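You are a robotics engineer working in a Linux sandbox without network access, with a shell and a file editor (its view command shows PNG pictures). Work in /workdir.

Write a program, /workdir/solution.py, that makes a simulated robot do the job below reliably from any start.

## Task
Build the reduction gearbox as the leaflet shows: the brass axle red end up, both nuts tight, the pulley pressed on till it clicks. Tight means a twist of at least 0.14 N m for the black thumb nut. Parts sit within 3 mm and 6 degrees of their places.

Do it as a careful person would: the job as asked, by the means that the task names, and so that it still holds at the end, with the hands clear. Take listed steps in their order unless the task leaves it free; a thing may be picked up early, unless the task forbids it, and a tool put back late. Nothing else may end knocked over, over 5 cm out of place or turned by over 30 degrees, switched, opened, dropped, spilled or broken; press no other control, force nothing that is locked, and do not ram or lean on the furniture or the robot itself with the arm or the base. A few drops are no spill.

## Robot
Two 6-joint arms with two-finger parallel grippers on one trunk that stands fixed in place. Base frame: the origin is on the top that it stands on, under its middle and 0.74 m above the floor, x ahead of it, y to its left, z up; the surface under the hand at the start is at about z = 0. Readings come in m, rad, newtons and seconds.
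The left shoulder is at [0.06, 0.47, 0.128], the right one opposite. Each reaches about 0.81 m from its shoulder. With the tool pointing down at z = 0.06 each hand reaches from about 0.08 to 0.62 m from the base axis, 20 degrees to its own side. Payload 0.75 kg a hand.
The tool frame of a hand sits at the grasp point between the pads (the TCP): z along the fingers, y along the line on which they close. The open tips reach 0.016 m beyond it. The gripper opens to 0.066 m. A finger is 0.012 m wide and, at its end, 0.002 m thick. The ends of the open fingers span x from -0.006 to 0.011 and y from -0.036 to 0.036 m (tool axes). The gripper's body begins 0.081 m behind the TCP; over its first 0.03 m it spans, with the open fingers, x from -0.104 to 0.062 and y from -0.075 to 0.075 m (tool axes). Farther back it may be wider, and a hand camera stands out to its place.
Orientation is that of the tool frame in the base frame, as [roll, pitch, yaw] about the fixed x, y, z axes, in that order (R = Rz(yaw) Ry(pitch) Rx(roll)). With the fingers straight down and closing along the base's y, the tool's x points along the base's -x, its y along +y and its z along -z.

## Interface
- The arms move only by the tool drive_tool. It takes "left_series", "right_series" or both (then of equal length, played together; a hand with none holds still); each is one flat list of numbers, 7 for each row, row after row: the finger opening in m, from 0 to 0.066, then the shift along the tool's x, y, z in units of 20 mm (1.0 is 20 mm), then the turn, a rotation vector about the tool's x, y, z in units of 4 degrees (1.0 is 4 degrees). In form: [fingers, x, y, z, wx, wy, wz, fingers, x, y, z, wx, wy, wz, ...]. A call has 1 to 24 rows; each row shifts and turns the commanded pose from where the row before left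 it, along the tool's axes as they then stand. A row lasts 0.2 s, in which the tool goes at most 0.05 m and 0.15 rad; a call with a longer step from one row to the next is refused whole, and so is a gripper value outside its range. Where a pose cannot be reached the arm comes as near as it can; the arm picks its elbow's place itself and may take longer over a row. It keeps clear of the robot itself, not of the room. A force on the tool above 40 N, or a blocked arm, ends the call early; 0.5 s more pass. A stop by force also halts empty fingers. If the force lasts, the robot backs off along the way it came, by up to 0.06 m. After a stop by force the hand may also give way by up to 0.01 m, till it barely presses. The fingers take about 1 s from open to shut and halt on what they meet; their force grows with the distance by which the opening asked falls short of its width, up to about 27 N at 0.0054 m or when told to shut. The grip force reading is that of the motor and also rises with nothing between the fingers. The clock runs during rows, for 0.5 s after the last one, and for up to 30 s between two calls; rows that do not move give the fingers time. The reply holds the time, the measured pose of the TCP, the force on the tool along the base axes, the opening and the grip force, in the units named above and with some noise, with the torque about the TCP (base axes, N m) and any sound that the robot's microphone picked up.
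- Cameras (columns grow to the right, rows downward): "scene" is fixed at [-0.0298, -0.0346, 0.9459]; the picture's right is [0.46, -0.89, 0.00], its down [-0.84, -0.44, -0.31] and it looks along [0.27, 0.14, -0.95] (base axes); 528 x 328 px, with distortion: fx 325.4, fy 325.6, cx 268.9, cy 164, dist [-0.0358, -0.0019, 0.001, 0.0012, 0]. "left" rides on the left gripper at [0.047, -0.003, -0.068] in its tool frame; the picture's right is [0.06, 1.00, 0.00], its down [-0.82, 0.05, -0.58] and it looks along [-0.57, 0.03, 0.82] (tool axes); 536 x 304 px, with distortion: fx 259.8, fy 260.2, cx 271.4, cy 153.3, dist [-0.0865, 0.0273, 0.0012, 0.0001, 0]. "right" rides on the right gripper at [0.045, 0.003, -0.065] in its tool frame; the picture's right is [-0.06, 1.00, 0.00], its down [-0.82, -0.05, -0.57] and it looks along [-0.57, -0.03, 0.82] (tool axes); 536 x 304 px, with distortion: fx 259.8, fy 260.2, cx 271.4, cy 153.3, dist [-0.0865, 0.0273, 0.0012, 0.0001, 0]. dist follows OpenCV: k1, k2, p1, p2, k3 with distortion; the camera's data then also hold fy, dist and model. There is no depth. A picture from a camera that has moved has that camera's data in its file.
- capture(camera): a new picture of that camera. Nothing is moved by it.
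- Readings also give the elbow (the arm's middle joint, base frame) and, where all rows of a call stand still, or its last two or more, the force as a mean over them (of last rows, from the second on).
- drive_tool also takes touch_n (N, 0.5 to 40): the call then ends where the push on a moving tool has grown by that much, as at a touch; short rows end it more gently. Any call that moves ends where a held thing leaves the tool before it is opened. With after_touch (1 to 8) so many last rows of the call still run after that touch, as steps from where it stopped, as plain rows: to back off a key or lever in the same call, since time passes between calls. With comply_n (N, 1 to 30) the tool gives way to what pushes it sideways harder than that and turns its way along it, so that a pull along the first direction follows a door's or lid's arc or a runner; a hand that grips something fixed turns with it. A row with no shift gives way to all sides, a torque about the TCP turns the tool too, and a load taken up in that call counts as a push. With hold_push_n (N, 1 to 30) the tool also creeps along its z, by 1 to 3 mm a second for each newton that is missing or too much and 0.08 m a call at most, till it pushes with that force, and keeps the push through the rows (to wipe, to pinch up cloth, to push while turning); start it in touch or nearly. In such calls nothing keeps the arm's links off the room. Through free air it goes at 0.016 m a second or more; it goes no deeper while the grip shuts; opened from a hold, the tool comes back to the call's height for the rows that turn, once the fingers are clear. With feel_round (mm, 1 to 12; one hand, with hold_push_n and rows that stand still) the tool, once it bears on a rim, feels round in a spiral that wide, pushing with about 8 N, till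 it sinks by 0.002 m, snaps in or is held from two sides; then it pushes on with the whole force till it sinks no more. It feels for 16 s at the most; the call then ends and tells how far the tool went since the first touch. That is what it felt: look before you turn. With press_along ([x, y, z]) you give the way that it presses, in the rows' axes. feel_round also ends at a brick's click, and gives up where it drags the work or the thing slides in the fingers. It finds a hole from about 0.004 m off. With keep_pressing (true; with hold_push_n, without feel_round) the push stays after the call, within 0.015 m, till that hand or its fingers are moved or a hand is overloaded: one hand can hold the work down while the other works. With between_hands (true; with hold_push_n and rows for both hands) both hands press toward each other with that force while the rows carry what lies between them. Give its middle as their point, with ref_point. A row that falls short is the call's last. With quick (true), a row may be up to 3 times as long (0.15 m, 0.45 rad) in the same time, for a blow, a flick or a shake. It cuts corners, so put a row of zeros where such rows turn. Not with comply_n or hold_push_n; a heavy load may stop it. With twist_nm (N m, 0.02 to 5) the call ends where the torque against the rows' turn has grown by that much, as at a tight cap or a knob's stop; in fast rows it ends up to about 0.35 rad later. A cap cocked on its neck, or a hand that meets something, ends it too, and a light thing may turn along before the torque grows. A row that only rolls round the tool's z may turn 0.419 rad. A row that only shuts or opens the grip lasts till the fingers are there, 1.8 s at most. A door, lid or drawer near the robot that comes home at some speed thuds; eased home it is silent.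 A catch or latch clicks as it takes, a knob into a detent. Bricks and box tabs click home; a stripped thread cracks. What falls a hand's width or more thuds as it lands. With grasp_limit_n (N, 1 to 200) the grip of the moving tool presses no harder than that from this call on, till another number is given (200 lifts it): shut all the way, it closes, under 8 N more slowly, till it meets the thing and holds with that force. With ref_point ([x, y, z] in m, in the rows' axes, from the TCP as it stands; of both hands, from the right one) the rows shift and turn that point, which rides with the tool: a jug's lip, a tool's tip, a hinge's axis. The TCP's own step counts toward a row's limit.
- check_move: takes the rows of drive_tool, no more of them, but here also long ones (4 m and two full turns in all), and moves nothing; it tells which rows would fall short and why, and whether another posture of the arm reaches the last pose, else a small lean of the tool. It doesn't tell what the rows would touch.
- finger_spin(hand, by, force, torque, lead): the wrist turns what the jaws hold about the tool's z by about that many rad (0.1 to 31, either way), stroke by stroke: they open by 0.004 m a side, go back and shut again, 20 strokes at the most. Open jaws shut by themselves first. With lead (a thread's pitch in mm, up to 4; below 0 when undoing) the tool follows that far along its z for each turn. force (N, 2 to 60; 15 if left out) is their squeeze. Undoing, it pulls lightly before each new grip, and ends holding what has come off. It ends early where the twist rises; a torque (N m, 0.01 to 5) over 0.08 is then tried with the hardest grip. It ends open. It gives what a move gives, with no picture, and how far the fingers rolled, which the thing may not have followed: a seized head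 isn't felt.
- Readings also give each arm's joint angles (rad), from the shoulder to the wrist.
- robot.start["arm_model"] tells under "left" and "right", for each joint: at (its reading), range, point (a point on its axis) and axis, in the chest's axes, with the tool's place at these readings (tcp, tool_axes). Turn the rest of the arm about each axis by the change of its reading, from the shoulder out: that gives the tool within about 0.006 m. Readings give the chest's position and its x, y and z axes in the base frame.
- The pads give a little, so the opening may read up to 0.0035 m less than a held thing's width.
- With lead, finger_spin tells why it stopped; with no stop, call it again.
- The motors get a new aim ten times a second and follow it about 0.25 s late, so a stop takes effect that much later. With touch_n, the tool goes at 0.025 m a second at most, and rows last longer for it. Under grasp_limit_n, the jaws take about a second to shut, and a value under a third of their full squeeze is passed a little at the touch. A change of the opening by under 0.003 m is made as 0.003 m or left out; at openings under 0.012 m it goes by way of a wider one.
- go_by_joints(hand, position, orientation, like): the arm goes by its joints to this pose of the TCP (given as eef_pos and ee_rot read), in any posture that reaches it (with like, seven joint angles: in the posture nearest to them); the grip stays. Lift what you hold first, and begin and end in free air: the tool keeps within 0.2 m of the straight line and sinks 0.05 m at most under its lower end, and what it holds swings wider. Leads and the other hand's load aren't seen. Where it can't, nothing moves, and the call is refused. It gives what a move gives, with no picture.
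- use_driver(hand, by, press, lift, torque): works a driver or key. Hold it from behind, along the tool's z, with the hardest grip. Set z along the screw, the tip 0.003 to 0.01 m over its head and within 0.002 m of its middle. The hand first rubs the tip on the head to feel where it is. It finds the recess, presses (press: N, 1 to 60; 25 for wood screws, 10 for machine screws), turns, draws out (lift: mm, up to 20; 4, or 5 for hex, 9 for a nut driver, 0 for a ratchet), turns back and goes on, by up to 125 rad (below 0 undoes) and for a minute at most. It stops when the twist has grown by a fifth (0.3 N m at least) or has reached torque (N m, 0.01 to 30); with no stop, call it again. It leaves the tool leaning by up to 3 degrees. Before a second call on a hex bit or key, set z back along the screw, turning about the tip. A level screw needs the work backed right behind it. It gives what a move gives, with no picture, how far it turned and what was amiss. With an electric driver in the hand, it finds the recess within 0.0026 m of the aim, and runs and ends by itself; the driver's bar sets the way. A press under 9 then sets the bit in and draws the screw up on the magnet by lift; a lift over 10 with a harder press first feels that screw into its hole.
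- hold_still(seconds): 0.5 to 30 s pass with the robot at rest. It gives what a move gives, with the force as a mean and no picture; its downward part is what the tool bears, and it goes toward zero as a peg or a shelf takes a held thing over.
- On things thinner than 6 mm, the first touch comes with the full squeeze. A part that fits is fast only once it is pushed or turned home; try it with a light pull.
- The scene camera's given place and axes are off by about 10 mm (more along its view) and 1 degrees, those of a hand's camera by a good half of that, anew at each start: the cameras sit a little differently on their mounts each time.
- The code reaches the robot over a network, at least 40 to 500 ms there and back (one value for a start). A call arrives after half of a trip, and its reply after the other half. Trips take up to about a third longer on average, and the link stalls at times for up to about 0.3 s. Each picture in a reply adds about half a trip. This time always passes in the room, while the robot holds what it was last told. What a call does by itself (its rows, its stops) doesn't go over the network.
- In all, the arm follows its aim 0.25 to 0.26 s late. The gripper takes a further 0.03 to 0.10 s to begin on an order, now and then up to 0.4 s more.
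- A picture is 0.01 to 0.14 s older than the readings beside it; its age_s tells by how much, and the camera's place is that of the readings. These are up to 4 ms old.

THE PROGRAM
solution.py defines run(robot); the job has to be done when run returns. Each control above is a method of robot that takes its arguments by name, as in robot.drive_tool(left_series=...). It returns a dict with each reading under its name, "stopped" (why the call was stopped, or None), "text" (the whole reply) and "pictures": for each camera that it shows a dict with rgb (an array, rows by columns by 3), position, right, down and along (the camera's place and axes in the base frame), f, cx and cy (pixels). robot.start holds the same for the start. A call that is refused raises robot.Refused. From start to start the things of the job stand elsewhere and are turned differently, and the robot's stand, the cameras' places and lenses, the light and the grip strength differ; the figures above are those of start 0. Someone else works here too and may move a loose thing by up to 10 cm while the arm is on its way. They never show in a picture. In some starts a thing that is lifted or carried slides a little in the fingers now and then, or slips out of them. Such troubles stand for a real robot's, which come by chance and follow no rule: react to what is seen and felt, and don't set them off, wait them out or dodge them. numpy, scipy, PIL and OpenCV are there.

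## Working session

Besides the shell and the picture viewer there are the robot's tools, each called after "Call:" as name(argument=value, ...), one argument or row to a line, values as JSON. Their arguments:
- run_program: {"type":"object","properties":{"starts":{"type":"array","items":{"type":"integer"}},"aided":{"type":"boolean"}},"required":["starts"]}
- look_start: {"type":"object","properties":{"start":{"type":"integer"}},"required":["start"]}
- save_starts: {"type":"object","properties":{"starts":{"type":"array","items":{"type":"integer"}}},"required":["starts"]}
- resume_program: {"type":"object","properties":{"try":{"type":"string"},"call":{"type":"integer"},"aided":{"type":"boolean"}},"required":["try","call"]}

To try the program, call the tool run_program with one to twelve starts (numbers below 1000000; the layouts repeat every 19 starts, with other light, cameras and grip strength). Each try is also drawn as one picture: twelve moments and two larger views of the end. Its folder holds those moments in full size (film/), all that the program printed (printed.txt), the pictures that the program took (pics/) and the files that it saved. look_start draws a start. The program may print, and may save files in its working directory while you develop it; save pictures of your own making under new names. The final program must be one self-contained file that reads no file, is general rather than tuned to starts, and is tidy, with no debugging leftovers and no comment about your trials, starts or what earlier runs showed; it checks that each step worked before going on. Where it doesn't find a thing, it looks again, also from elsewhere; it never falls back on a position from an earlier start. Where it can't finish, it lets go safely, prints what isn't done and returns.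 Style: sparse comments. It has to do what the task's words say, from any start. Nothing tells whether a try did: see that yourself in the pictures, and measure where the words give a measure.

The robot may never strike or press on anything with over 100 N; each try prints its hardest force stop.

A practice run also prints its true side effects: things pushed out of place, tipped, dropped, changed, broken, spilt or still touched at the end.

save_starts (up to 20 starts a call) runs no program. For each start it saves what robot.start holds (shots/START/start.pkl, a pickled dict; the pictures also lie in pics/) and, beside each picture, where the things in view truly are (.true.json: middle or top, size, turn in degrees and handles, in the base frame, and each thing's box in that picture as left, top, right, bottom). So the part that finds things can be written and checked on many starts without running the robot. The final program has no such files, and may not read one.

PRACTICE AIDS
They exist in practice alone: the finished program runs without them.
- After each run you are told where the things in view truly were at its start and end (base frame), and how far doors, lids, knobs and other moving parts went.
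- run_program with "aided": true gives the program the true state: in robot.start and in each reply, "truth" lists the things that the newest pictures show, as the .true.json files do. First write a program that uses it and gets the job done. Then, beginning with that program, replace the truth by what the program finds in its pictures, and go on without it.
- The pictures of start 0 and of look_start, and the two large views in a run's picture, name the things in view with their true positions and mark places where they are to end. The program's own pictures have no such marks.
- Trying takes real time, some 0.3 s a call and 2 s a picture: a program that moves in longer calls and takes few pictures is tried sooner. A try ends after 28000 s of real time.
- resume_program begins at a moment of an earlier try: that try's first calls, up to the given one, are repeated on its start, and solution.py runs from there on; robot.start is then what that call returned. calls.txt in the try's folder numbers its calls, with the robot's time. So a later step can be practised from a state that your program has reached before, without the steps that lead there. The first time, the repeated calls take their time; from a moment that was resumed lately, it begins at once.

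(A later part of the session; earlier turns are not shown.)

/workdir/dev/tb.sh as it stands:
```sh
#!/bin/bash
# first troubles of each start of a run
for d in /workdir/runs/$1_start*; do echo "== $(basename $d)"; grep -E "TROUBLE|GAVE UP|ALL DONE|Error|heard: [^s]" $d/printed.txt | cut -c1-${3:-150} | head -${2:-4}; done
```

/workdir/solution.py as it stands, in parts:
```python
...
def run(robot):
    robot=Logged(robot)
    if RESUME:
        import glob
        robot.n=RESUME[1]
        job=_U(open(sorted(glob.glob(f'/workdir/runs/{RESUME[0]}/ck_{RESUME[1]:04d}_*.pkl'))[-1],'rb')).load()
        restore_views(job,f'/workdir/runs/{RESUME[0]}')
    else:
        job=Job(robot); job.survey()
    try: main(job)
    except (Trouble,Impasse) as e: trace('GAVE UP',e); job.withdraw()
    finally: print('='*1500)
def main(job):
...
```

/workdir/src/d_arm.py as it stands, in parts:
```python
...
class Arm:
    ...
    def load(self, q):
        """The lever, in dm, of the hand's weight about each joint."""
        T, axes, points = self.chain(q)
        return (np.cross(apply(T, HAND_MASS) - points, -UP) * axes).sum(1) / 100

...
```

Call:
run_program(
  starts=[56,57,58,59,60,61,62,63,64,65,66],
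)

```text
start 56: the program ran to its end; ended at 1585 s after 788 calls; force stops 0; side effects: none; picture: runs/044_start56/film.png
truly, at the start (base frame, m): gearbox bed middle [0.31, 0.0, 0.041], turned -98.0 degrees; pinion motor middle [0.086, 0.256, 0.018], turned -7.0 degrees; long output axle middle [0.23, 0.247, 0.037], turned -90.0 degrees; long collar middle [0.178, 0.044, 0.009], turned 139.0 degrees; white nylon gear middle [0.362, -0.174, 0.008], turned 31.0 degrees; yellow nylon gear middle [0.427, 0.18, 0.008], turned -69.0 degrees; green nylon gear middle [0.329, 0.292, 0.007], turned 51.0 degrees; bridge plate middle [0.415, 0.0, 0.015], turned -90.0 degrees; black thumb nut middle [0.128, -0.076, 0.006], turned -55.0 degrees; black thumb nut middle [0.201, -0.074, 0.006], turned 140.0 degrees; output pulley middle [0.279, -0.143, 0.007], turned -132.0 degrees; leaflet middle [0.611, 0.071, 0.133], turned -94.0 degrees; brass thumb nut middle [0.41, -0.334, 0.008], turned -90.0 degrees
truly, at the end (base frame, m): gearbox bed middle [0.31, 0.0, 0.041], turned -98.0 degrees; pinion motor middle [0.318, 0.055, 0.024], turned 145.0 degrees; short steel axle middle [0.313, 0.025, 0.049], turned -122.0 degrees; white nylon gear middle [0.313, 0.025, 0.042], turned -98.0 degrees; yellow nylon gear middle [0.309, -0.007, 0.051], turned -109.0 degrees; green nylon gear middle [0.303, -0.042, 0.059], turned 10.0 degrees; bridge plate middle [0.309, 0.0, 0.07], turned -98.0 degrees; black thumb nut middle [0.322, 0.083, 0.079], turned -132.0 degrees; black thumb nut middle [0.298, -0.083, 0.079], turned -101.0 degrees; output pulley middle [0.303, -0.041, 0.084], turned -128.0 degrees; yellow drive motor middle [0.245, -0.465, 0.011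], turned -90.0 degrees; drive wheel middle [0.365, -0.46, 0.03], turned 90.0 degrees; robot chassis middle [0.31, -0.61, 0.042], turned -90.0 degrees; long battery cell middle [0.273, -0.365, 0.012], turned -90.0 degrees; tall spacer middle [0.345, -0.385, 0.014], turned -90.0 degrees; long battery cell middle [0.227, -0.365, 0.012], turned -90.0 degrees
312.6   1.2   0.3] true None
[766] held 32.90 0.77 0.85 moved [ 0.  0. -0.] up [-10.1  -0.9] est [304.  -38.9  95.7] true None
[766] bed 0.65 0.41 [ 0.1  0.2  0.   0.1 -0.   0.1] at [312.8   1.1   0.3] true None
[766] hover [0. 0.] [-1.2 -0.6  7.1]
[767] hover [0. 0.] [ 0.4 -0.2  6.7]
[768] hover [0. 0.] [-0.5  0.3  6.5]
[769] hover [0. 0.] [1.1 0.7 6.3]
[771]   bear 4 0 to 87 [ 1.1 -0.3 83. ] [-0.4 -0.7  0.3] 
[772]   bear 4 0 to 80.52 [ 1.6  0.3 77.9] [ 0.1 -0.3  1. ] 
[773]   bear 8 0.00 to 77 [ 0.8 -0.3 77. ] [ 0.2 -0.5  7.8] 
[774]   bear 12 0.00 to 77 [ 0.6 -0.2 76.8] [-0.1 -1.1 12.1] 
[775]   bear 16 0.00 to 77 [ 0.4 -0.2 76.9] [ 0.1 -0.9 14.7] 
[776]   bear 20 0.00 to 77 [ 0.4 -0.2 76.7] [-0.8 -1.1 17.5] 
[777]   bear 24 0.00 to 77 [ 0.7  0.  75.7] [-0.1 -1.4 19. ] ['heard: snap']
[783] bed 0.69 0.69 [ 0.5  0.1 -0.3  0.4 -0.3  0.4] at [312.9   0.5  -0.3] true None
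[783] inspect pulley 0.91 1.00 [-0.  -0.2 -1.5] or 0.92 [-0.  -0.3 -1.4] true None
[788] ALL DONE 1584.70 1656.19
============================================================================================================================================================================================================================================================================================================================================================================================================================================================================================================================================================================================================================================================================================================================================================================================================================================================================================================================================================================================================================================================================================================================================================================================================================================================================================================================================================================================================================================================================================================================================================

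start 57: the program ran to its end; ended at 1350 s after 810 calls; force stops 0; side effects: none; picture: runs/044_start57/film.png
truly, at the start (base frame, m): gearbox bed middle [0.193, -0.076, 0.041], turned -177.0 degrees; pinion motor middle [0.263, 0.371, 0.018], turned -79.0 degrees; short collar middle [0.479, 0.175, 0.005], turned -52.0 degrees; long collar middle [0.213, 0.073, 0.009], turned -79.0 degrees; white nylon gear middle [0.307, -0.212, 0.008], turned 140.0 degrees; yellow nylon gear middle [0.489, -0.007, 0.008], turned 86.0 degrees; green nylon gear middle [0.268, 0.138, 0.007], turned 87.0 degrees; bridge plate middle [0.415, 0.0, 0.015], turned -90.0 degrees; black thumb nut middle [0.488, -0.068, 0.006], turned 140.0 degrees; black thumb nut middle [0.263, 0.063, 0.006], turned -143.0 degrees; output pulley middle [0.235, -0.2, 0.007], turned 14.0 degrees; leaflet middle [0.634, 0.03, 0.133], turned -90.0 degrees; tall spacer middle [0.345, -0.335, 0.014], turned -90.0 degrees; brass thumb nut middle [0.41, -0.334, 0.008], turned -90.0 degrees; long battery cell middle [0.273, -0.365, 0.012], turned -90.0 degrees; long battery cell middle [0.227, -0.365, 0.012], turned -90.0 degrees
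truly, at the end (base frame, m): gearbox bed middle [0.19, -0.085, 0.041], turned -175.0 degrees; pinion motor middle [0.245, -0.081, 0.024], turned -73.0 degrees; white nylon gear middle [0.215, -0.083, 0.042], turned 100.0 degrees; yellow nylon gear middle [0.183, -0.085, 0.051], turned -124.0 degrees; green nylon gear middle [0.148, -0.088, 0.059], turned 57.0 degrees; bridge plate middle [0.19, -0.084, 0.07], turned -176.0 degrees; black thumb nut middle [0.106, -0.092, 0.079], turned 60.0 degrees; black thumb nut middle [0.274, -0.078, 0.079], turned -61.0 degrees; output pulley middle [0.148, -0.088, 0.084], turned -10.0 degrees; yellow drive motor middle [0.245, -0.465, 0.011], turned -90.0 degrees; drive wheel middle [0.365, -0.46, 0.03], turned 90.0 degrees; long battery cell middle [0.273, -0.365, 0.012], turned -90.0 degrees; tall spacer middle [0.345, -0.385, 0.014], turned -90.0 degrees; robot chassis middle [0.31, -0.61, 0.042], turned -90.0 degrees; long battery cell middle [0.227, -0.365, 0.012], turned -90.0 degrees; tall spacer middle [0.345, -0.335, 0.014], turned -90.0 degrees
4 -0.2] est [150.3 -87.2 106. ] true None
[789] bed 0.75 0.47 [ 0.   0.   0.1  0.  -0.  -0. ] at [191.9 -85.1   1.1] true None
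[791] held 32.40 0.73 0.87 moved [-0.4 -0.   0.4] up [ 0.5 -0.3] est [151.4 -88.7  95.5] true None
[791] bed 0.72 0.48 [ 0.2 -0.1  0.2 -0.  -0.   0. ] at [191.7 -85.    1.3] true None
[791] hover [0. 0.] [-1.7  1.1  6.1]
[792] hover [0. 0.] [0.7 0.6 5.3]
[793] hover [0. 0.] [ 0.4 -0.2  5.5]
[794]   bear 4 0 to 87 [-0.6 -0.4 83.9] [ 0.3 -0.4  0.4] 
[795]   bear 4 0 to 81.38 [-0.6 -0.5 78.4] [ 0.2 -0.2  0.6] 
[796]   bear 8 0.00 to 77.40 [-0.5 -1.1 76.6] [0.4 0.3 5.7] 
[797]   bear 12 0.00 to 77 [-0.4 -1.1 76.6] [-0.  -0.6 10.7] 
[798]   bear 16 0.00 to 77 [-0.5 -1.  76.3] [-0.3 -0.6 14.2] 
[799]   bear 20 0.00 to 77 [-0.7 -1.3 75.2] [ 0.3 -1.  16.1] ['heard: snap']
[805] bed 0.70 0.74 [-0.1  0.6  0.2  0.1  0.2  0.2] at [191.8 -85.6   0.2] true None
[805] inspect pulley 0.89 1.00 [-0.3 -0.3 -1.2] or 0.90 [-0.3 -0.1 -1.1] true None
[810] ALL DONE 1349.60 1447.14
============================================================================================================================================================================================================================================================================================================================================================================================================================================================================================================================================================================================================================================================================================================================================================================================================================================================================================================================================================================================================================================================================================================================================================================================================================================================================================================================================================================================================================================================================================================================================================

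start 58: the program ran to its end; ended at 1192 s after 783 calls; force stops 0; side effects: none; picture: runs/044_start58/film.png
truly, at the start (base frame, m): gearbox bed middle [0.311, -0.011, 0.041], turned -91.0 degrees; pinion motor middle [0.131, 0.037, 0.018], turned 87.0 degrees; long output axle middle [0.23, 0.297, 0.037], turned -90.0 degrees; short collar middle [0.417, 0.178, 0.005], turned 9.0 degrees; long collar middle [0.224, 0.004, 0.009], turned 37.0 degrees; white nylon gear middle [0.189, 0.097, 0.008], turned 74.0 degrees; yellow nylon gear middle [0.389, 0.237, 0.008], turned 102.0 degrees; green nylon gear middle [0.14, 0.285, 0.007], turned 29.0 degrees; bridge plate middle [0.415, 0.05, 0.015], turned -90.0 degrees; black thumb nut middle [0.323, 0.2, 0.006], turned 33.0 degrees; black thumb nut middle [0.246, -0.047, 0.006], turned 142.0 degrees; output pulley middle [0.247, 0.21, 0.007], turned -18.0 degrees; tall spacer middle [0.345, -0.285, 0.014], turned -90.0 degrees; leaflet middle [0.61, 0.07, 0.133], turned -92.0 degrees; brass thumb nut middle [0.41, -0.284, 0.008], turned -90.0 degrees; long battery cell middle [0.273, -0.315, 0.012], turned -90.0 degrees
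truly, at the end (base frame, m): gearbox bed middle [0.31, -0.012, 0.041], turned -91.0 degrees; pinion motor middle [0.311, 0.043, 0.024], turned -179.0 degrees; short steel axle middle [0.31, -0.02, 0.049], turned -38.0 degrees; short steel axle middle [0.311, 0.013, 0.049], turned -90.0 degrees; white nylon gear middle [0.311, 0.012, 0.042], turned 68.0 degrees; yellow nylon gear middle [0.31, -0.019, 0.051], turned 83.0 degrees; green nylon gear middle [0.309, -0.054, 0.059], turned 129.0 degrees; bridge plate middle [0.311, -0.013, 0.07], turned -91.0 degrees; black thumb nut middle [0.312, 0.072, 0.079], turned 173.0 degrees; black thumb nut middle [0.308, -0.096, 0.079], turned -30.0 degrees; output pulley middle [0.309, -0.055, 0.084], turned -35.0 degrees; robot chassis middle [0.31, -0.56, 0.042], turned -90.0 degrees; yellow drive motor middle [0.245, -0.415, 0.011], turned -90.0 degrees; drive wheel middle [0.365, -0.41, 0.03], turned 90.0 degrees; tall spacer middle [0.345, -0.335, 0.014], turned -90.0 degrees; long battery cell middle [0.273, -0.315, 0.012], turned -90.0 degrees
305.6 -13.7   0.1] true None
[761] held 33.00 0.79 0.79 moved [ 0.1 -0.1 -0.3] up [-14.7  -0.1] est [306.4 -54.2  94.8] true None
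[761] bed 0.77 0.16 [ 0.3 -0.2  0.1 -0.1  0.  -0.1] at [305.4 -14.    0.3] true None
[761] hover [0. 0.] [-1.9  2.7  6.6]
[762] hover [0. 0.] [-0.7  1.3  7. ]
[763] hover [0. 0.] [1.4 0.  7.7]
[764] hover [0. 0.] [0.5 0.9 7.7]
[766]   bear 4 0 to 87 [ 0.4  0.8 81.9] [-0.  -0.5  0.6] 
[767]   bear 4 0 to 79.41 [ 1.3  1.  76.8] [ 0.5 -0.8  2.7] 
[768]   bear 8 0.00 to 77 [ 0.5  1.4 76.8] [-0.9  1.6  7.4] 
[769]   bear 12 0.00 to 77 [ 2.3  1.4 76.5] [ 1.1 -1.  14.6] 
[770]   bear 16 0.00 to 77 [ 0.6  0.2 76.2] [ 0.   0.  14.4] 
[771]   bear 20 0.00 to 77 [ 0.3  0.4 76.1] [-0.7  1.3 17.1] 
[772]   bear 24 0.00 to 77 [ 0.5  0.4 75.1] [ 0.  -0.6 19.4] ['heard: snap']
[778] bed 0.75 0.73 [-0.8 -0.3  0.9 -0.1  0.2  0.7] at [305.1 -13.2   0.9] true None
[778] inspect pulley 0.91 1.00 [ 0.3  0.1 -1.2] or 0.91 [ 0.2 -0.  -1. ] true None
[783] ALL DONE 1192.30 1360.57
============================================================================================================================================================================================================================================================================================================================================================================================================================================================================================================================================================================================================================================================================================================================================================================================================================================================================================================================================================================================================================================================================================================================================================================================================================================================================================================================================================================================================================================================================================================================================================

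start 59: the program ran to its end; ended at 1209 s after 844 calls; force stops 0; side effects: none; picture: runs/044_start59/film.png
truly, at the start (base frame, m): gearbox bed middle [0.281, -0.011, 0.041], turned -83.0 degrees; pinion motor middle [0.177, 0.426, 0.018], turned 47.0 degrees; white nylon gear middle [0.293, -0.17, 0.008], turned 16.0 degrees; yellow nylon gear middle [0.166, 0.239, 0.008], turned 173.0 degrees; green nylon gear middle [0.159, 0.154, 0.007], turned 78.0 degrees; bridge plate middle [0.415, 0.0, 0.015], turned -90.0 degrees; black thumb nut middle [0.071, -0.141, 0.006], turned 34.0 degrees; black thumb nut middle [0.285, -0.229, 0.006], turned 77.0 degrees; output pulley middle [0.191, -0.163, 0.007], turned 0.0 degrees; drive wheel middle [0.365, -0.46, 0.03], turned 90.0 degrees; brass thumb nut middle [0.41, -0.39, 0.008], turned -90.0 degrees; tall spacer middle [0.345, -0.385, 0.014], turned -90.0 degrees; robot chassis middle [0.31, -0.61, 0.042], turned -90.0 degrees; brass thumb nut middle [0.41, -0.334, 0.008], turned -90.0 degrees; tall spacer middle [0.345, -0.335, 0.014], turned -90.0 degrees; yellow drive motor middle [0.245, -0.465, 0.011], turned -90.0 degrees
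truly, at the end (base frame, m): gearbox bed middle [0.281, -0.011, 0.041], turned -83.0 degrees; pinion motor middle [0.274, 0.044, 0.024], turned 23.0 degrees; short steel axle middle [0.278, 0.014, 0.049], turned -119.0 degrees; long output axle middle [0.287, -0.053, 0.055], turned -122.0 degrees; white nylon gear middle [0.278, 0.014, 0.042], turned 62.0 degrees; yellow nylon gear middle [0.282, -0.018, 0.051], turned 179.0 degrees; green nylon gear middle [0.287, -0.053, 0.059], turned 80.0 degrees; bridge plate middle [0.282, -0.011, 0.07], turned -83.0 degrees; black thumb nut middle [0.292, -0.094, 0.079], turned -174.0 degrees; black thumb nut middle [0.271, 0.073, 0.079], turned 129.0 degrees; output pulley middle [0.287, -0.053, 0.084], turned 19.0 degrees; yellow drive motor middle [0.245, -0.465, 0.011], turned -90.0 degrees; drive wheel middle [0.365, -0.46, 0.03], turned 90.0 degrees; long battery cell middle [0.273, -0.365, 0.012], turned -90.0 degrees; tall spacer middle [0.345, -0.385, 0.014], turned -90.0 degrees; long battery cell middle [0.227, -0.365, 0.012], turned -90.0 degrees
e None
[821] bed 0.80 0.54 [ 0.3 -0.1 -0.  -0.  -0.  -0. ] at [280.  -11.8   0.7] true None
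[823] held 32.80 0.72 0.84 moved [0. 0. 0.] up [0.4 0. ] est [283.6 -54.2  96.2] true None
[823] bed 0.80 0.54 [-0.2 -0.1 -0.1  0.   0.  -0. ] at [279.9 -11.6   0.6] true None
[823] hover [0. 0.] [-0.3 -0.9  7.8]
[824] hover [0. 0.] [-1.1 -0.1  7.9]
[825] hover [0. 0.] [-0.5  0.1  7.8]
[826] hover [0. 0.] [-0.5 -0.   7.9]
[828]   bear 4 0 to 87 [-0.2 -0.7 85.3] [0.3 0.5 1.6] 
[829]   bear 4 0 to 82.76 [ 0.6  0.  79.3] [ 0.8 -0.2  2.2] 
[830]   bear 8 0.00 to 78.35 [ 0.7  0.2 78.1] [-0.2 -0.6  7.5] 
[831]   bear 12 0.00 to 77.13 [ 0.2 -0.1 76.2] [ 0.3 -0.8 10. ] 
[832]   bear 16 0.00 to 77 [ 0.4  0.  76.1] [ 0.1  0.1 13.3] 
[833]   bear 20 0.00 to 77 [-0.4  0.7 75.3] [ 0.8  2.  18.2] ['heard: snap']
[839] bed 0.83 0.81 [ 0.8  0.4  0.4  0.1 -0.2  0. ] at [280.4 -12.4   0.4] true None
[839] inspect pulley 0.89 1.00 [-0.1  0.1 -0.9] or 0.91 [-0.1 -0.  -0.8] true None
[844] ALL DONE 1208.70 1347.26
=====================================================================================================================================================================================================================================================================================================================================================================================================================================================================================================================================================================================================================================================================================================================================================================================================================================================================================================================================================================================================================================================================================================================================================================================================================================================================================================================================================================================================================================================================================================================================================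=======

start 60: the program ran to its end; ended at 1339 s after 1021 calls; force stops 0; side effects: none; picture: runs/044_start60/film.png
truly, at the start (base frame, m): gearbox bed middle [0.175, 0.011, 0.041], turned 17.0 degrees; pinion motor middle [0.266, 0.392, 0.018], turned -151.0 degrees; short steel axle middle [0.23, 0.323, 0.031], turned -90.0 degrees; short steel axle middle [0.23, 0.285, 0.031], turned -90.0 degrees; long output axle middle [0.23, 0.247, 0.037], turned -90.0 degrees; short collar middle [0.473, -0.029, 0.005], turned 48.0 degrees; long collar middle [0.21, -0.094, 0.009], turned -135.0 degrees; white nylon gear middle [0.285, -0.165, 0.008], turned -148.0 degrees; yellow nylon gear middle [0.459, 0.149, 0.008], turned 34.0 degrees; green nylon gear middle [0.318, 0.211, 0.007], turned 100.0 degrees; bridge plate middle [0.415, 0.0, 0.015], turned -90.0 degrees; black thumb nut middle [0.313, -0.034, 0.006], turned 169.0 degrees; black thumb nut middle [0.246, 0.146, 0.006], turned -97.0 degrees; output pulley middle [0.354, -0.226, 0.007], turned -134.0 degrees; drive wheel middle [0.365, -0.46, 0.03], turned 90.0 degrees; brass thumb nut middle [0.41, -0.39, 0.008], turned -90.0 degrees
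truly, at the end (base frame, m): gearbox bed middle [0.175, 0.01, 0.041], turned 17.0 degrees; pinion motor middle [0.122, -0.006, 0.024], turned 87.0 degrees; short steel axle middle [0.151, 0.003, 0.049], turned -122.0 degrees; white nylon gear middle [0.151, 0.003, 0.042], turned -149.0 degrees; yellow nylon gear middle [0.182, 0.012, 0.051], turned -31.0 degrees; green nylon gear middle [0.216, 0.022, 0.059], turned 122.0 degrees; bridge plate middle [0.175, 0.01, 0.07], turned 16.0 degrees; black thumb nut middle [0.256, 0.034, 0.079], turned -14.0 degrees; black thumb nut middle [0.095, -0.014, 0.079], turned -100.0 degrees; output pulley middle [0.215, 0.022, 0.084], turned -167.0 degrees; yellow drive motor middle [0.245, -0.465, 0.011], turned -90.0 degrees; drive wheel middle [0.365, -0.46, 0.03], turned 90.0 degrees; long battery cell middle [0.273, -0.365, 0.012], turned -90.0 degrees; tall spacer middle [0.345, -0.385, 0.014], turned -90.0 degrees; robot chassis middle [0.31, -0.61, 0.042], turned -90.0 degrees; tall spacer middle [0.345, -0.335, 0.014], turned -90.0 degrees
 10.6   0. ] true None
[999] held 33.00 0.80 0.90 moved [ 0. -0. -0.] up [0.2 0.1] est [212.4  21.8  95.7] true None
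[999] bed 0.83 0.13 [-1.4  0.3  0.9 -0.2  0.  -0.3] at [170.2  10.5   0.9] true None
[999] hover [0. 0.] [ 1.2 -1.2  6.5]
[1000] hover [0. 0.] [0.7 1.4 6.8]
[1001] hover [0. 0.] [ 0.2 -0.4  7.1]
[1002] hover [0. 0.] [ 0.3 -0.3  7.2]
[1004]   bear 4 0 to 87 [-0.6  0.1 84.7] [ 0.2 -0.8  1.1] 
[1005]   bear 4 0 to 82.20 [ 0.1  0.2 79.5] [0.3 0.2 1.4] 
[1006]   bear 8 0.00 to 78.48 [ 0.3  0.5 76.3] [0.5 0.4 4.8] 
[1007]   bear 12 0.00 to 77 [-0.  -0.1 76. ] [-0.1 -1.5 10.2] 
[1008]   bear 16 0.00 to 77 [ 0.6  0.8 75.7] [ 0.8  0.8 14.1] 
[1009]   bear 20 0.00 to 77 [-0.2  0.1 75.7] [ 0.4 -0.3 16.2] 
[1010]   bear 24 0.00 to 77 [ 0.2  0.4 74.6] [ 0.1 -0.  18.7] ['heard: snap']
[1016] bed 0.70 0.68 [ 1.5  0.1  0.8  0.1 -0.   0.4] at [171.6  11.    0.8] true None
[1016] inspect pulley 0.90 1.00 [-0.1  0.2 -1.2] or 0.90 [-0.1  0.  -1.1] true None
[1021] ALL DONE 1338.80 1488.88
============================================================================================================================================================================================================================================================================================================================================================================================================================================================================================================================================================================================================================================================================================================================================================================================================================================================================================================================================================================================================================================================================================================================================================================================================================================================================================================================================================================================================================================================================================================================================================

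start 61: the program ran to its end; ended at 1248 s after 789 calls; force stops 0; side effects: none; picture: runs/044_start61/film.png
truly, at the start (base frame, m): gearbox bed middle [0.275, -0.046, 0.041], turned -96.0 degrees; pinion motor middle [0.101, 0.159, 0.018], turned 140.0 degrees; long collar middle [0.146, 0.146, 0.009], turned -44.0 degrees; white nylon gear middle [0.138, 0.053, 0.008], turned 68.0 degrees; yellow nylon gear middle [0.292, 0.112, 0.008], turned 75.0 degrees; green nylon gear middle [0.407, 0.093, 0.007], turned -84.0 degrees; bridge plate middle [0.365, -0.05, 0.015], turned -90.0 degrees; black thumb nut middle [0.231, -0.34, 0.006], turned 106.0 degrees; black thumb nut middle [0.084, -0.28, 0.006], turned 177.0 degrees; output pulley middle [0.335, -0.193, 0.007], turned 59.0 degrees; leaflet middle [0.584, -0.02, 0.133], turned -90.0 degrees; tall spacer middle [0.295, -0.385, 0.014], turned -90.0 degrees; brass thumb nut middle [0.36, -0.384, 0.008], turned -90.0 degrees; long battery cell middle [0.223, -0.415, 0.012], turned -90.0 degrees; brass thumb nut middle [0.36, -0.44, 0.008], turned -90.0 degrees; long battery cell middle [0.177, -0.415, 0.012], turned -90.0 degrees
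truly, at the end (base frame, m): gearbox bed middle [0.277, -0.045, 0.041], turned -95.0 degrees; pinion motor middle [0.282, 0.009, 0.024], turned -72.0 degrees; short steel axle middle [0.276, -0.053, 0.049], turned -1.0 degrees; short steel axle middle [0.279, -0.021, 0.049], turned 115.0 degrees; long output axle middle [0.273, -0.087, 0.055], turned -55.0 degrees; white nylon gear middle [0.279, -0.021, 0.042], turned 71.0 degrees; yellow nylon gear middle [0.277, -0.053, 0.051], turned 66.0 degrees; green nylon gear middle [0.273, -0.088, 0.059], turned -109.0 degrees; bridge plate middle [0.277, -0.046, 0.07], turned -95.0 degrees; black thumb nut middle [0.285, 0.038, 0.079], turned -76.0 degrees; black thumb nut middle [0.269, -0.129, 0.079], turned -64.0 degrees; output pulley middle [0.273, -0.088, 0.084], turned 145.0 degrees; drive wheel middle [0.315, -0.51, 0.03], turned 90.0 degrees; tall spacer middle [0.295, -0.435, 0.014], turned -90.0 degrees; long battery cell middle [0.223, -0.415, 0.012], turned -90.0 degrees; tall spacer middle [0.295, -0.385, 0.014], turned -90.0 degrees
6] true None
[768] held 32.70 0.80 0.79 moved [-0.1  0.   0. ] up [-1.  -0.4] est [276.7 -86.5  93.1] true None
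[768] bed 0.74 0.50 [ 0.1 -0.2 -0.1 -0.  -0.   0. ] at [279.2 -44.9   0.6] true None
[768] hover [0. 0.] [-1.1  0.9  4.7]
[769] hover [0. 0.] [-0.3 -0.3  4.8]
[770] hover [0. 0.] [-0.3  0.   4.6]
[771]   bear 4 0 to 87 [ 0.7 -0.2 84.5] [ 0.1 -0.1  0.8] 
[772]   bear 4 0 to 81.98 [-0.1 -0.1 80.8] [0.  0.4 1. ] 
[773]   bear 4 0 to 78.29 [ 0.5 -0.2 77.1] [0.5 0.6 1.8] 
[774]   bear 8 0.00 to 77 [-0.   0.  76.6] [0.3 0.6 5.4] 
[775]   bear 12 0.00 to 77 [ 0.3 -0.3 76.5] [0.5 0.4 9.9] 
[776]   bear 16 0.00 to 77 [ 0.3 -0.  76.4] [ 0.3  1.4 12.3] 
[777]   bear 20 0.00 to 77 [-0.   0.3 76.2] [ 0.9  1.2 16.8] 
[778]   bear 24 0.00 to 77 [ 0.3  0.1 75.2] [ 0.2  1.4 17.7] ['heard: snap']
[784] bed 0.80 0.77 [-0.5  0.4  0.7 -0.1  0.   0.1] at [279.7 -44.4   0.7] true None
[784] inspect pulley 0.90 1.00 [-0.1  0.2 -1.1] or 0.90 [-0.1  0.1 -0.9] true None
[789] ALL DONE 1247.90 1430.25
============================================================================================================================================================================================================================================================================================================================================================================================================================================================================================================================================================================================================================================================================================================================================================================================================================================================================================================================================================================================================================================================================================================================================================================================================================================================================================================================================================================================================================================================================================================================================================

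start 62: the program ran to its end; ended at 1315 s after 809 calls; force stops 0; side effects: none; picture: runs/044_start62/film.png
truly, at the start (base frame, m): gearbox bed middle [0.2, 0.07, 0.041], turned -175.0 degrees; pinion motor middle [0.255, -0.092, 0.018], turned -25.0 degrees; short collar middle [0.464, 0.033, 0.005], turned -81.0 degrees; long collar middle [0.206, 0.007, 0.009], turned 156.0 degrees; white nylon gear middle [0.33, -0.175, 0.008], turned -179.0 degrees; yellow nylon gear middle [0.136, 0.169, 0.008], turned 30.0 degrees; green nylon gear middle [0.443, 0.345, 0.007], turned -53.0 degrees; bridge plate middle [0.415, 0.0, 0.015], turned -90.0 degrees; black thumb nut middle [0.353, -0.016, 0.006], turned 18.0 degrees; output pulley middle [0.191, -0.179, 0.007], turned 78.0 degrees; leaflet middle [0.627, 0.018, 0.133], turned -88.0 degrees; tall spacer middle [0.345, -0.335, 0.014], turned -90.0 degrees; brass thumb nut middle [0.41, -0.334, 0.008], turned -90.0 degrees; long battery cell middle [0.273, -0.365, 0.012], turned -90.0 degrees; long battery cell middle [0.227, -0.365, 0.012], turned -90.0 degrees; tall spacer middle [0.345, -0.385, 0.014], turned -90.0 degrees
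truly, at the end (base frame, m): gearbox bed middle [0.2, 0.071, 0.041], turned -175.0 degrees; pinion motor middle [0.255, 0.076, 0.024], turned -50.0 degrees; short steel axle middle [0.225, 0.074, 0.049], turned -123.0 degrees; short steel axle middle [0.193, 0.071, 0.049], turned -82.0 degrees; long output axle middle [0.158, 0.067, 0.055], turned -89.0 degrees; white nylon gear middle [0.225, 0.074, 0.042], turned 170.0 degrees; yellow nylon gear middle [0.193, 0.071, 0.051], turned 54.0 degrees; green nylon gear middle [0.158, 0.067, 0.059], turned -15.0 degrees; bridge plate middle [0.2, 0.072, 0.07], turned -175.0 degrees; black thumb nut middle [0.284, 0.079, 0.079], turned -42.0 degrees; black thumb nut middle [0.117, 0.063, 0.079], turned -160.0 degrees; output pulley middle [0.158, 0.067, 0.084], turned 52.0 degrees; drive wheel middle [0.365, -0.46, 0.03], turned 90.0 degrees; yellow drive motor middle [0.245, -0.465, 0.011], turned -90.0 degrees; tall spacer middle [0.345, -0.385, 0.014], turned -90.0 degrees; long battery cell middle [0.273, -0.365, 0.012], turned -90.0 degrees
.3] true None
[786] bed 0.59 0.24 [-0.1 -0.3  0.1  0.   0.1  0.1] at [200.8  74.2   0.7] true None
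[788] held 33.00 0.76 0.89 moved [-0.4  0.   0.5] up [-8.1  0. ] est [158.3  71.2  93.8] true None
[788] bed 0.58 0.22 [0.1 0.2 0.2 0.1 0.1 0. ] at [200.8  74.    0.9] true None
[788] hover [0. 0.] [ 0.5 -0.4  5.1]
[789] hover [0. 0.] [0.4 0.8 5.5]
[790] hover [0. 0.] [-0.5 -1.2  5.9]
[791] hover [0. 0.] [0.1 0.5 5.8]
[793]   bear 4 0 to 87 [ 0.5  0.6 81.2] [-0.1 -1.1  0.4] 
[794]   bear 4 0 to 78.74 [ 0.3  0.4 76.8] [-0.2 -1.3  3.1] 
[795]   bear 8 0.00 to 77 [ 0.1 -1.1 76.4] [ 0.1  2.3 10.6] 
[796]   bear 12 0.00 to 77 [ 0.3  0.5 76.3] [ 0.  -0.3 11.1] 
[797]   bear 16 0.00 to 77 [ 0.5  0.4 76.1] [ 0.   0.4 14.8] 
[798]   bear 20 0.00 to 77 [ 0.5 -0.3 75.4] [ 0.5  2.6 17.3] ['heard: snap']
[804] bed 0.69 0.70 [ 0.3 -0.4  1.1 -0.1 -0.1  0.2] at [200.5  74.4   1.1] true None
[804] inspect pulley 0.84 1.00 [-0.1 -0.1 -1.3] or 0.84 [-0.1  0.1 -1.1] true None
[809] ALL DONE 1315.10 1482.04
============================================================================================================================================================================================================================================================================================================================================================================================================================================================================================================================================================================================================================================================================================================================================================================================================================================================================================================================================================================================================================================================================================================================================================================================================================================================================================================================================================================================================================================================================================================================================================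

start 63: the program ran to its end; ended at 1605 s after 953 calls; force stops 0; side effects: none; picture: runs/044_start63/film.png
truly, at the start (base frame, m): gearbox bed middle [0.16, 0.133, 0.041], turned 117.0 degrees; pinion motor middle [0.283, -0.013, 0.018], turned -123.0 degrees; white nylon gear middle [0.331, 0.097, 0.008], turned 73.0 degrees; yellow nylon gear middle [0.401, 0.218, 0.008], turned 174.0 degrees; green nylon gear middle [0.444, 0.393, 0.007], turned -30.0 degrees; bridge plate middle [0.415, 0.05, 0.015], turned -90.0 degrees; black thumb nut middle [0.27, 0.097, 0.006], turned 92.0 degrees; black thumb nut middle [0.23, -0.023, 0.006], turned 108.0 degrees; output pulley middle [0.47, 0.101, 0.007], turned 11.0 degrees; drive wheel middle [0.365, -0.41, 0.03], turned 90.0 degrees; robot chassis middle [0.31, -0.56, 0.042], turned -90.0 degrees; brass thumb nut middle [0.41, -0.34, 0.008], turned -90.0 degrees; tall spacer middle [0.345, -0.335, 0.014], turned -90.0 degrees; yellow drive motor middle [0.245, -0.415, 0.011], turned -90.0 degrees; brass thumb nut middle [0.41, -0.284, 0.008], turned -90.0 degrees; tall spacer middle [0.345, -0.285, 0.014], turned -90.0 degrees
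truly, at the end (base frame, m): gearbox bed middle [0.16, 0.133, 0.041], turned 117.0 degrees; pinion motor middle [0.185, 0.084, 0.024], turned -11.0 degrees; short steel axle middle [0.157, 0.14, 0.049], turned -34.0 degrees; short steel axle middle [0.171, 0.111, 0.049], turned -106.0 degrees; white nylon gear middle [0.171, 0.111, 0.042], turned 52.0 degrees; yellow nylon gear middle [0.157, 0.14, 0.051], turned 123.0 degrees; green nylon gear middle [0.141, 0.171, 0.059], turned -37.0 degrees; bridge plate middle [0.16, 0.134, 0.07], turned 117.0 degrees; black thumb nut middle [0.198, 0.058, 0.079], turned 14.0 degrees; black thumb nut middle [0.122, 0.208, 0.079], turned 43.0 degrees; output pulley middle [0.141, 0.171, 0.084], turned 127.0 degrees; robot chassis middle [0.31, -0.56, 0.042], turned -90.0 degrees; drive wheel middle [0.365, -0.41, 0.03], turned 90.0 degrees; yellow drive motor middle [0.245, -0.415, 0.011], turned -90.0 degrees; tall spacer middle [0.345, -0.335, 0.014], turned -90.0 degrees; long battery cell middle [0.273, -0.315, 0.012], turned -90.0 degrees
1  0.   0.2  0.   0.   0. ] at [158.2 133.7   1.1] true None
[929] hover [0. 0.] [0.6 0.1 6.4]
[930] hover [0. 0.] [ 0.2 -0.7  6.3]
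[931] hover [0. 0.] [ 0.1 -0.3  6.4]
[932]   bear 4 0 to 87 [-0.8  1.4 86.8] [-0.4  0.7 -0.1] 
[933]   bear 4 0 to 84.26 [ 0.4 -0.5 82.9] [-0.3  0.3  0.3] 
[934]   bear 4 0 to 80.41 [ 0.2  0.6 79.2] [-0.6  1.1  0.1] 
[935]   bear 8 0.00 to 78.19 [-0.1 -0.7 77.6] [-0.1  0.9  4.4] 
[936]   bear 12 0.00 to 77 [-1.5  0.1 75.7] [ 0.7 -2.6 10.5] 
[937]   bear 16 0.00 to 77 [-1.5 -0.  75.8] [ 0.5 -1.4 10.9] 
[938]   bear 20 0.00 to 77 [-0.7 -0.2 75.5] [ 0.2 -0.4 13.3] 
[939]   bear 24 0.00 to 77 [-0.7 -0.6 75.2] [ 0.5 -0.  15.3] 
[940]   bear 28 0.00 to 77 [-0.9  0.1 75.1] [ 0.8 -0.5 16.7] 
[941]   bear 32 0.00 to 77 [-0.6  0.2 74.2] [ 0.4 -1.  18.5] ['heard: snap']
[947] bed 0.82 0.72 [ 0.3 -0.2  0.4  0.4  0.   0. ] at [158.2 134.1   0.4] true None
[947] inspect pulley 0.90 1.00 [ 0.2  0.2 -0.9] or 0.89 [ 0.2  0.1 -0.7] true None
[953] ALL DONE 1604.90 1672.45
============================================================================================================================================================================================================================================================================================================================================================================================================================================================================================================================================================================================================================================================================================================================================================================================================================================================================================================================================================================================================================================================================================================================================================================================================================================================================================================================================================================================================================================================================================================================================================

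start 64: the program ran to its end; ended at 1240 s after 773 calls; force stops 0; side effects: none; picture: runs/044_start64/film.png
truly, at the start (base frame, m): gearbox bed middle [0.295, 0.03, 0.041], turned -90.0 degrees; pinion motor middle [0.365, 0.08, 0.018], turned 95.0 degrees; short collar middle [0.353, -0.036, 0.005], turned 88.0 degrees; long collar middle [0.118, 0.225, 0.009], turned -106.0 degrees; white nylon gear middle [0.2, -0.013, 0.008], turned 177.0 degrees; yellow nylon gear middle [0.289, 0.201, 0.008], turned 159.0 degrees; green nylon gear middle [0.308, 0.302, 0.007], turned -133.0 degrees; bridge plate middle [0.415, 0.0, 0.015], turned -90.0 degrees; black thumb nut middle [0.191, 0.084, 0.006], turned 155.0 degrees; black thumb nut middle [0.285, -0.231, 0.006], turned -159.0 degrees; output pulley middle [0.281, -0.134, 0.007], turned 12.0 degrees; drive wheel middle [0.365, -0.46, 0.03], turned 90.0 degrees; brass thumb nut middle [0.41, -0.39, 0.008], turned -90.0 degrees; tall spacer middle [0.345, -0.385, 0.014], turned -90.0 degrees; robot chassis middle [0.31, -0.61, 0.042], turned -90.0 degrees; brass thumb nut middle [0.41, -0.334, 0.008], turned -90.0 degrees
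truly, at the end (base frame, m): gearbox bed middle [0.295, 0.03, 0.041], turned -90.0 degrees; pinion motor middle [0.295, 0.085, 0.024], turned -103.0 degrees; short steel axle middle [0.295, 0.055, 0.049], turned -107.0 degrees; long output axle middle [0.295, -0.012, 0.055], turned -90.0 degrees; white nylon gear middle [0.296, 0.055, 0.042], turned -176.0 degrees; yellow nylon gear middle [0.295, 0.023, 0.051], turned 125.0 degrees; green nylon gear middle [0.296, -0.012, 0.059], turned -170.0 degrees; bridge plate middle [0.296, 0.03, 0.07], turned -90.0 degrees; black thumb nut middle [0.295, 0.114, 0.079], turned -5.0 degrees; black thumb nut middle [0.295, -0.054, 0.079], turned 6.0 degrees; output pulley middle [0.295, -0.012, 0.084], turned 36.0 degrees; yellow drive motor middle [0.245, -0.465, 0.011], turned -90.0 degrees; drive wheel middle [0.365, -0.46, 0.03], turned 90.0 degrees; long battery cell middle [0.273, -0.365, 0.012], turned -90.0 degrees; tall spacer middle [0.345, -0.385, 0.014], turned -90.0 degrees; long battery cell middle [0.227, -0.365, 0.012], turned -90.0 degrees
.5  0.8 12. ] 
[740]   bear 12 0.00 to 77 [ 0.7 -0.2 77.4] [-1.  -1.3 12.3] 
[741]   bear 16 0.00 to 77 [ 0.3  0.2 77.1] [-0.5 -2.1 15.9] 
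[742]   bear 20 0.00 to 77 [ 0.4  0.2 76.9] [-0.4 -0.8 18.3] 
[743]   bear 24 0.00 to 77 [ 1.8  0.1 71.2] [ 1.1  2.1 19.2] 
[749] bed 0.78 0.77 [ 1.  -0.7 -0.1  0.2 -0.2 -0. ] at [292.7  28.   -0.1] true None
[749] inspect pulley 0.90 1.00 [-0.1  0.2  0.2] or 0.91 [-0.1  0.1  0.3] true None
[751] bed 0.72 0.33 [-0.7  0.2  0.3 -0.1  0.  -0.2] at [292.8  28.7   0.2] true None
[754] settled 1 [ 0.1 -0.5  0.6] [-0.6 -0.4  0.6]
[755] settled 0 [ 0.4 -0.1 -1.2] [-0.4 -0.4  0.1]
[757] push 4 [0.1 0.2 0.7] [-1.1 -2.1  3.6] 
[758] push 4 [-0.1  0.4  0.5] [-1.7 -3.3  6.1] 
[759] push 8 [-0.3  0.6  0.4] [ 0.  -0.7 10.4] 
[760] push 12 [-0.1  0.3  0.3] [ 0.1 -1.4 13.2] 
[761] push 18 [ 0.3  0.5 -0.2] [-1.5 -2.4 17.8] 
[762] push 24 [-0.1  0.4 -1.1] [-1.4 -2.9 20.9] ['heard: snap']
[763] push 24 [ 0.3  0.4 -1.1] [-1.2 -2.9 20.9] 
[773] ALL DONE 1239.60 1418.61
============================================================================================================================================================================================================================================================================================================================================================================================================================================================================================================================================================================================================================================================================================================================================================================================================================================================================================================================================================================================================================================================================================================================================================================================================================================================================================================================================================================================================================================================================================================================================================

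start 65: the program ran to its end; ended at 1508 s after 852 calls; force stops 0; side effects: none; picture: runs/044_start65/film.png
truly, at the start (base frame, m): gearbox bed middle [0.417, 0.343, 0.041], turned -120.0 degrees; pinion motor middle [0.245, 0.03, 0.018], turned -171.0 degrees; long collar middle [0.302, 0.324, 0.009], turned 174.0 degrees; white nylon gear middle [0.177, -0.211, 0.008], turned -10.0 degrees; yellow nylon gear middle [0.287, 0.159, 0.008], turned -160.0 degrees; green nylon gear middle [0.201, 0.17, 0.007], turned -26.0 degrees; bridge plate middle [0.415, 0.0, 0.015], turned -90.0 degrees; black thumb nut middle [0.198, 0.048, 0.006], turned 123.0 degrees; black thumb nut middle [0.289, 0.07, 0.006], turned -79.0 degrees; output pulley middle [0.237, -0.135, 0.007], turned 84.0 degrees; drive wheel middle [0.365, -0.46, 0.03], turned 90.0 degrees; brass thumb nut middle [0.41, -0.39, 0.008], turned -90.0 degrees; tall spacer middle [0.345, -0.385, 0.014], turned -90.0 degrees; brass thumb nut middle [0.41, -0.334, 0.008], turned -90.0 degrees; robot chassis middle [0.31, -0.61, 0.042], turned -90.0 degrees; tall spacer middle [0.345, -0.335, 0.014], turned -90.0 degrees
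truly, at the end (base frame, m): gearbox bed middle [0.414, 0.345, 0.041], turned -121.0 degrees; pinion motor middle [0.442, 0.393, 0.024], turned -61.0 degrees; short steel axle middle [0.426, 0.367, 0.049], turned -85.0 degrees; short steel axle middle [0.41, 0.339, 0.049], turned -37.0 degrees; white nylon gear middle [0.426, 0.367, 0.042], turned -36.0 degrees; yellow nylon gear middle [0.41, 0.339, 0.051], turned -73.0 degrees; green nylon gear middle [0.392, 0.309, 0.059], turned 41.0 degrees; bridge plate middle [0.413, 0.345, 0.07], turned -121.0 degrees; black thumb nut middle [0.37, 0.273, 0.079], turned -38.0 degrees; black thumb nut middle [0.457, 0.417, 0.079], turned 123.0 degrees; output pulley middle [0.392, 0.309, 0.084], turned -154.0 degrees; yellow drive motor middle [0.245, -0.465, 0.011], turned -90.0 degrees; drive wheel middle [0.365, -0.46, 0.03], turned 90.0 degrees; long battery cell middle [0.273, -0.365, 0.012], turned -90.0 degrees; tall spacer middle [0.345, -0.385, 0.014], turned -90.0 degrees; long battery cell middle [0.227, -0.365, 0.012], turned -90.0 degrees
ne
[829] bed 0.68 0.31 [-0.3  0.1 -0.1  0.   0.   0. ] at [417.2 345.5   0.6] true None
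[831] held 32.80 0.75 0.82 moved [ 0.1 -0.1 -0.1] up [-22.5  -0.3] est [396.7 310.3  95.9] true None
[831] bed 0.75 0.29 [-0.2  0.1  0.   0.1 -0.   0. ] at [417.4 345.6   0.7] true None
[831] hover [0. 0.] [-0.2  1.   6.7]
[832] hover [0. 0.] [-0.5 -0.8  6.7]
[833] hover [0. 0.] [1.  0.9 6. ]
[834] hover [0. 0.] [-0.1  1.   6.8]
[836]   bear 4 0 to 87 [ 0.5  1.2 85. ] [-0.1  0.1  0.3] 
[837]   bear 4 0 to 82.50 [ 0.2 -1.3 76.9] [ 0.8 -0.6  0.3] 
[838]   bear 8 0.00 to 77 [-0.4  0.  76. ] [-0.4  0.8  6. ] 
[839]   bear 12 0.00 to 77 [-0.6 -1.  75.7] [-0.2 -0.2  8.2] 
[840]   bear 16 0.00 to 77 [-0.5 -0.7 75.4] [-0.4  0.8 12.8] 
[841]   bear 20 0.00 to 77 [ 0.2 -0.3 74.6] [ 0.6  0.2 14.2] ['heard: snap']
[847] bed 0.66 0.70 [ 0.1  0.2  0.1  0.2 -0.1  0.3] at [417.5 345.4   0.1] true None
[847] inspect pulley 0.92 1.00 [-0.1  0.5 -1. ] or 0.92 [-0.   0.3 -0.9] true None
[852] ALL DONE 1508.10 1664.04
=================================================================================================================================================================================================================================================================================================================================================================================================================================================================================================================================================================================================================================================================================================================================================================================================================================================================================================================================================================================================================================================================================================================================================================================================================================================================================================================================================================================================================================================================================================================================================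===========

start 66: the program ran to its end; ended at 1328 s after 841 calls; force stops 0; side effects: none; picture: runs/044_start66/film.png
truly, at the start (base frame, m): gearbox bed middle [0.199, 0.077, 0.041], turned -69.0 degrees; pinion motor middle [0.491, 0.154, 0.018], turned 142.0 degrees; short steel axle middle [0.23, 0.373, 0.031], turned -90.0 degrees; short steel axle middle [0.23, 0.335, 0.031], turned -90.0 degrees; long output axle middle [0.23, 0.297, 0.037], turned -90.0 degrees; short collar middle [0.405, 0.202, 0.005], turned 6.0 degrees; long collar middle [0.121, 0.35, 0.009], turned -29.0 degrees; white nylon gear middle [0.281, -0.212, 0.008], turned 17.0 degrees; yellow nylon gear middle [0.051, 0.131, 0.008], turned 26.0 degrees; green nylon gear middle [0.401, 0.27, 0.007], turned 61.0 degrees; bridge plate middle [0.415, 0.05, 0.015], turned -90.0 degrees; black thumb nut middle [0.366, 0.142, 0.006], turned 106.0 degrees; black thumb nut middle [0.349, -0.067, 0.006], turned -59.0 degrees; output pulley middle [0.342, 0.087, 0.007], turned -123.0 degrees; drive wheel middle [0.365, -0.41, 0.03], turned 90.0 degrees; robot chassis middle [0.31, -0.56, 0.042], turned -90.0 degrees
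truly, at the end (base frame, m): gearbox bed middle [0.199, 0.077, 0.041], turned -69.0 degrees; pinion motor middle [0.179, 0.129, 0.024], turned -77.0 degrees; short steel axle middle [0.201, 0.071, 0.049], turned 10.0 degrees; short steel axle middle [0.19, 0.101, 0.049], turned -97.0 degrees; white nylon gear middle [0.19, 0.101, 0.042], turned -104.0 degrees; yellow nylon gear middle [0.202, 0.071, 0.051], turned -21.0 degrees; green nylon gear middle [0.214, 0.038, 0.059], turned 33.0 degrees; bridge plate middle [0.199, 0.077, 0.07], turned -69.0 degrees; black thumb nut middle [0.169, 0.156, 0.079], turned -130.0 degrees; black thumb nut middle [0.229, -0.001, 0.079], turned 118.0 degrees; output pulley middle [0.214, 0.038, 0.084], turned -133.0 degrees; robot chassis middle [0.31, -0.56, 0.042], turned -90.0 degrees; yellow drive motor middle [0.245, -0.415, 0.011], turned -90.0 degrees; drive wheel middle [0.365, -0.41, 0.03], turned 90.0 degrees; tall spacer middle [0.345, -0.335, 0.014], turned -90.0 degrees; long battery cell middle [0.273, -0.315, 0.012], turned -90.0 degrees
.85 moved [ 0.1 -0.  -0.1] up [ 0.3 -0.4] est [214.1  37.9 107. ] true None
[820] bed 0.66 0.22 [-0.9  0.  -0.4  0.   0.5 -0.1] at [196.9  77.1   1.1] true None
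[822] held 32.80 0.76 0.85 moved [-0.2 -0.   0.1] up [ 0.8 -0.2] est [214.9  38.6  95.1] true None
[822] bed 0.70 0.27 [-0.1  0.1 -0.3  0.   0.  -0.1] at [197.   77.2   0.9] true None
[822] hover [0. 0.] [0.1 1.1 6.5]
[823] hover [0. 0.] [-0.  -0.3  6.7]
[824]   bear 4 0 to 87 [ 0.4  0.5 84.6] [-0.3  0.5  1.4] 
[825]   bear 4 0 to 82.11 [ 0.5 -0.2 79.8] [-0.  -0.2  0.8] 
[826]   bear 8 0.00 to 78.81 [ 0.4 -0.4 76.6] [ 0.2 -0.   5. ] 
[827]   bear 12 0.00 to 77 [ 1.5 -0.1 76.2] [-0.  -0.3 10.1] 
[828]   bear 16 0.00 to 77 [ 1.1 -0.5 76.1] [-0.1 -0.7 12.8] 
[829]   bear 20 0.00 to 77 [ 0.6 -0.3 75. ] [ 0.  -1.2 16.2] ['heard: snap']
[835] bed 0.77 0.74 [ 1.3 -0.5  0.3 -0.2 -0.1  0.2] at [197.1  75.8   0.3] true None
[835] inspect pulley 0.90 1.00 [ 0.1 -0.1 -1.1] or 0.91 [ 0.1  0.  -1. ] true None
[841] ALL DONE 1328.20 1540.42
============================================================================================================================================================================================================================================================================================================================================================================================================================================================================================================================================================================================================================================================================================================================================================================================================================================================================================================================================================================================================================================================================================================================================================================================================================================================================================================================================================================================================================================================================================================================================================
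```

```bash
cd /workdir && dev/tb.sh 044 8 120 | grep -v "ALL DONE"; sed -i "s/    finally: print('='\*1500)//" dev/log.py; python - <<'E'
import pickle,glob,re,collections
for d in sorted(glob.glob('/workdir/runs/04[34]_start*')):
    f=open(d+'/log.pkl','rb'); heard=collections.Counter(); fmax=0; st=collections.Counter()
    try:
        while True:
            name,k,r,dt=pickle.load(f)
            if r.get('heard'): heard[r['heard']]+=1
            for s in('left','right'):
                if r.get(s+'_wrist_force'): fmax=max(fmax,sum(x*x for x in r[s+'_wrist_force'])**.5)
            if r.get('stopped') and 'torque' not in r['stopped']: st[r['stopped'][:70]]+=1
    except EOFError: pass
    print(d[-11:],round(fmax),dict(heard),dict(st))
E
```

```text
== 044_start56
== 044_start57
[662] TROUBLE the right hand fell short of its aim 
[675] TROUBLE the nut is not seen on its stud 
== 044_start58
== 044_start59
== 044_start60
[955] TROUBLE the pulley is not where it was 
== 044_start61
[634] TROUBLE the part slipped out of the fingers ['stopped in row 3 (right hand): the held thing left the tool; the com
== 044_start62
[433] TROUBLE the part slipped out of the fingers ['stopped in row 8 (left hand): the held thing left the tool; the comm
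== 044_start63
[89] TROUBLE the part slipped out of the fingers ['stopped in row 7 (left hand): the held thing left the tool; the comma
[480] TROUBLE the short collar is not where it was 
== 044_start64
== 044_start65
== 044_start66
[364] TROUBLE the white gear is not where it was 
043_start48 17 {'snap': 1} {}
043_start49 20 {'snap': 1} {}
043_start50 20 {'snap': 1} {}
043_start51 19 {'snap': 1} {}
043_start52 20 {'snap': 1} {'stopped in row 7 (left hand): the held thing left the tool; the comman': 1}
043_start53 19 {'snap': 1} {}
043_start54 16 {'snap': 1} {}
043_start55 17 {'snap': 1} {}
044_start56 19 {'snap': 1} {}
044_start57 16 {'snap': 1} {}
044_start58 19 {'snap': 1} {}
044_start59 19 {'snap': 1} {}
044_start60 18 {'snap': 1} {}
044_start61 18 {'snap': 1} {'stopped in row 3 (right hand): the held thing left the tool; the comma': 1}
044_start62 18 {'snap': 1} {'stopped in row 8 (left hand): the held thing left the tool; the comman': 1}
044_start63 19 {'snap': 1} {'stopped in row 7 (left hand): the held thing left the tool; the comman': 1}
044_start64 21 {'snap': 1} {}
044_start65 15 {'snap': 1} {}
044_start66 16 {'snap': 1} {}
```

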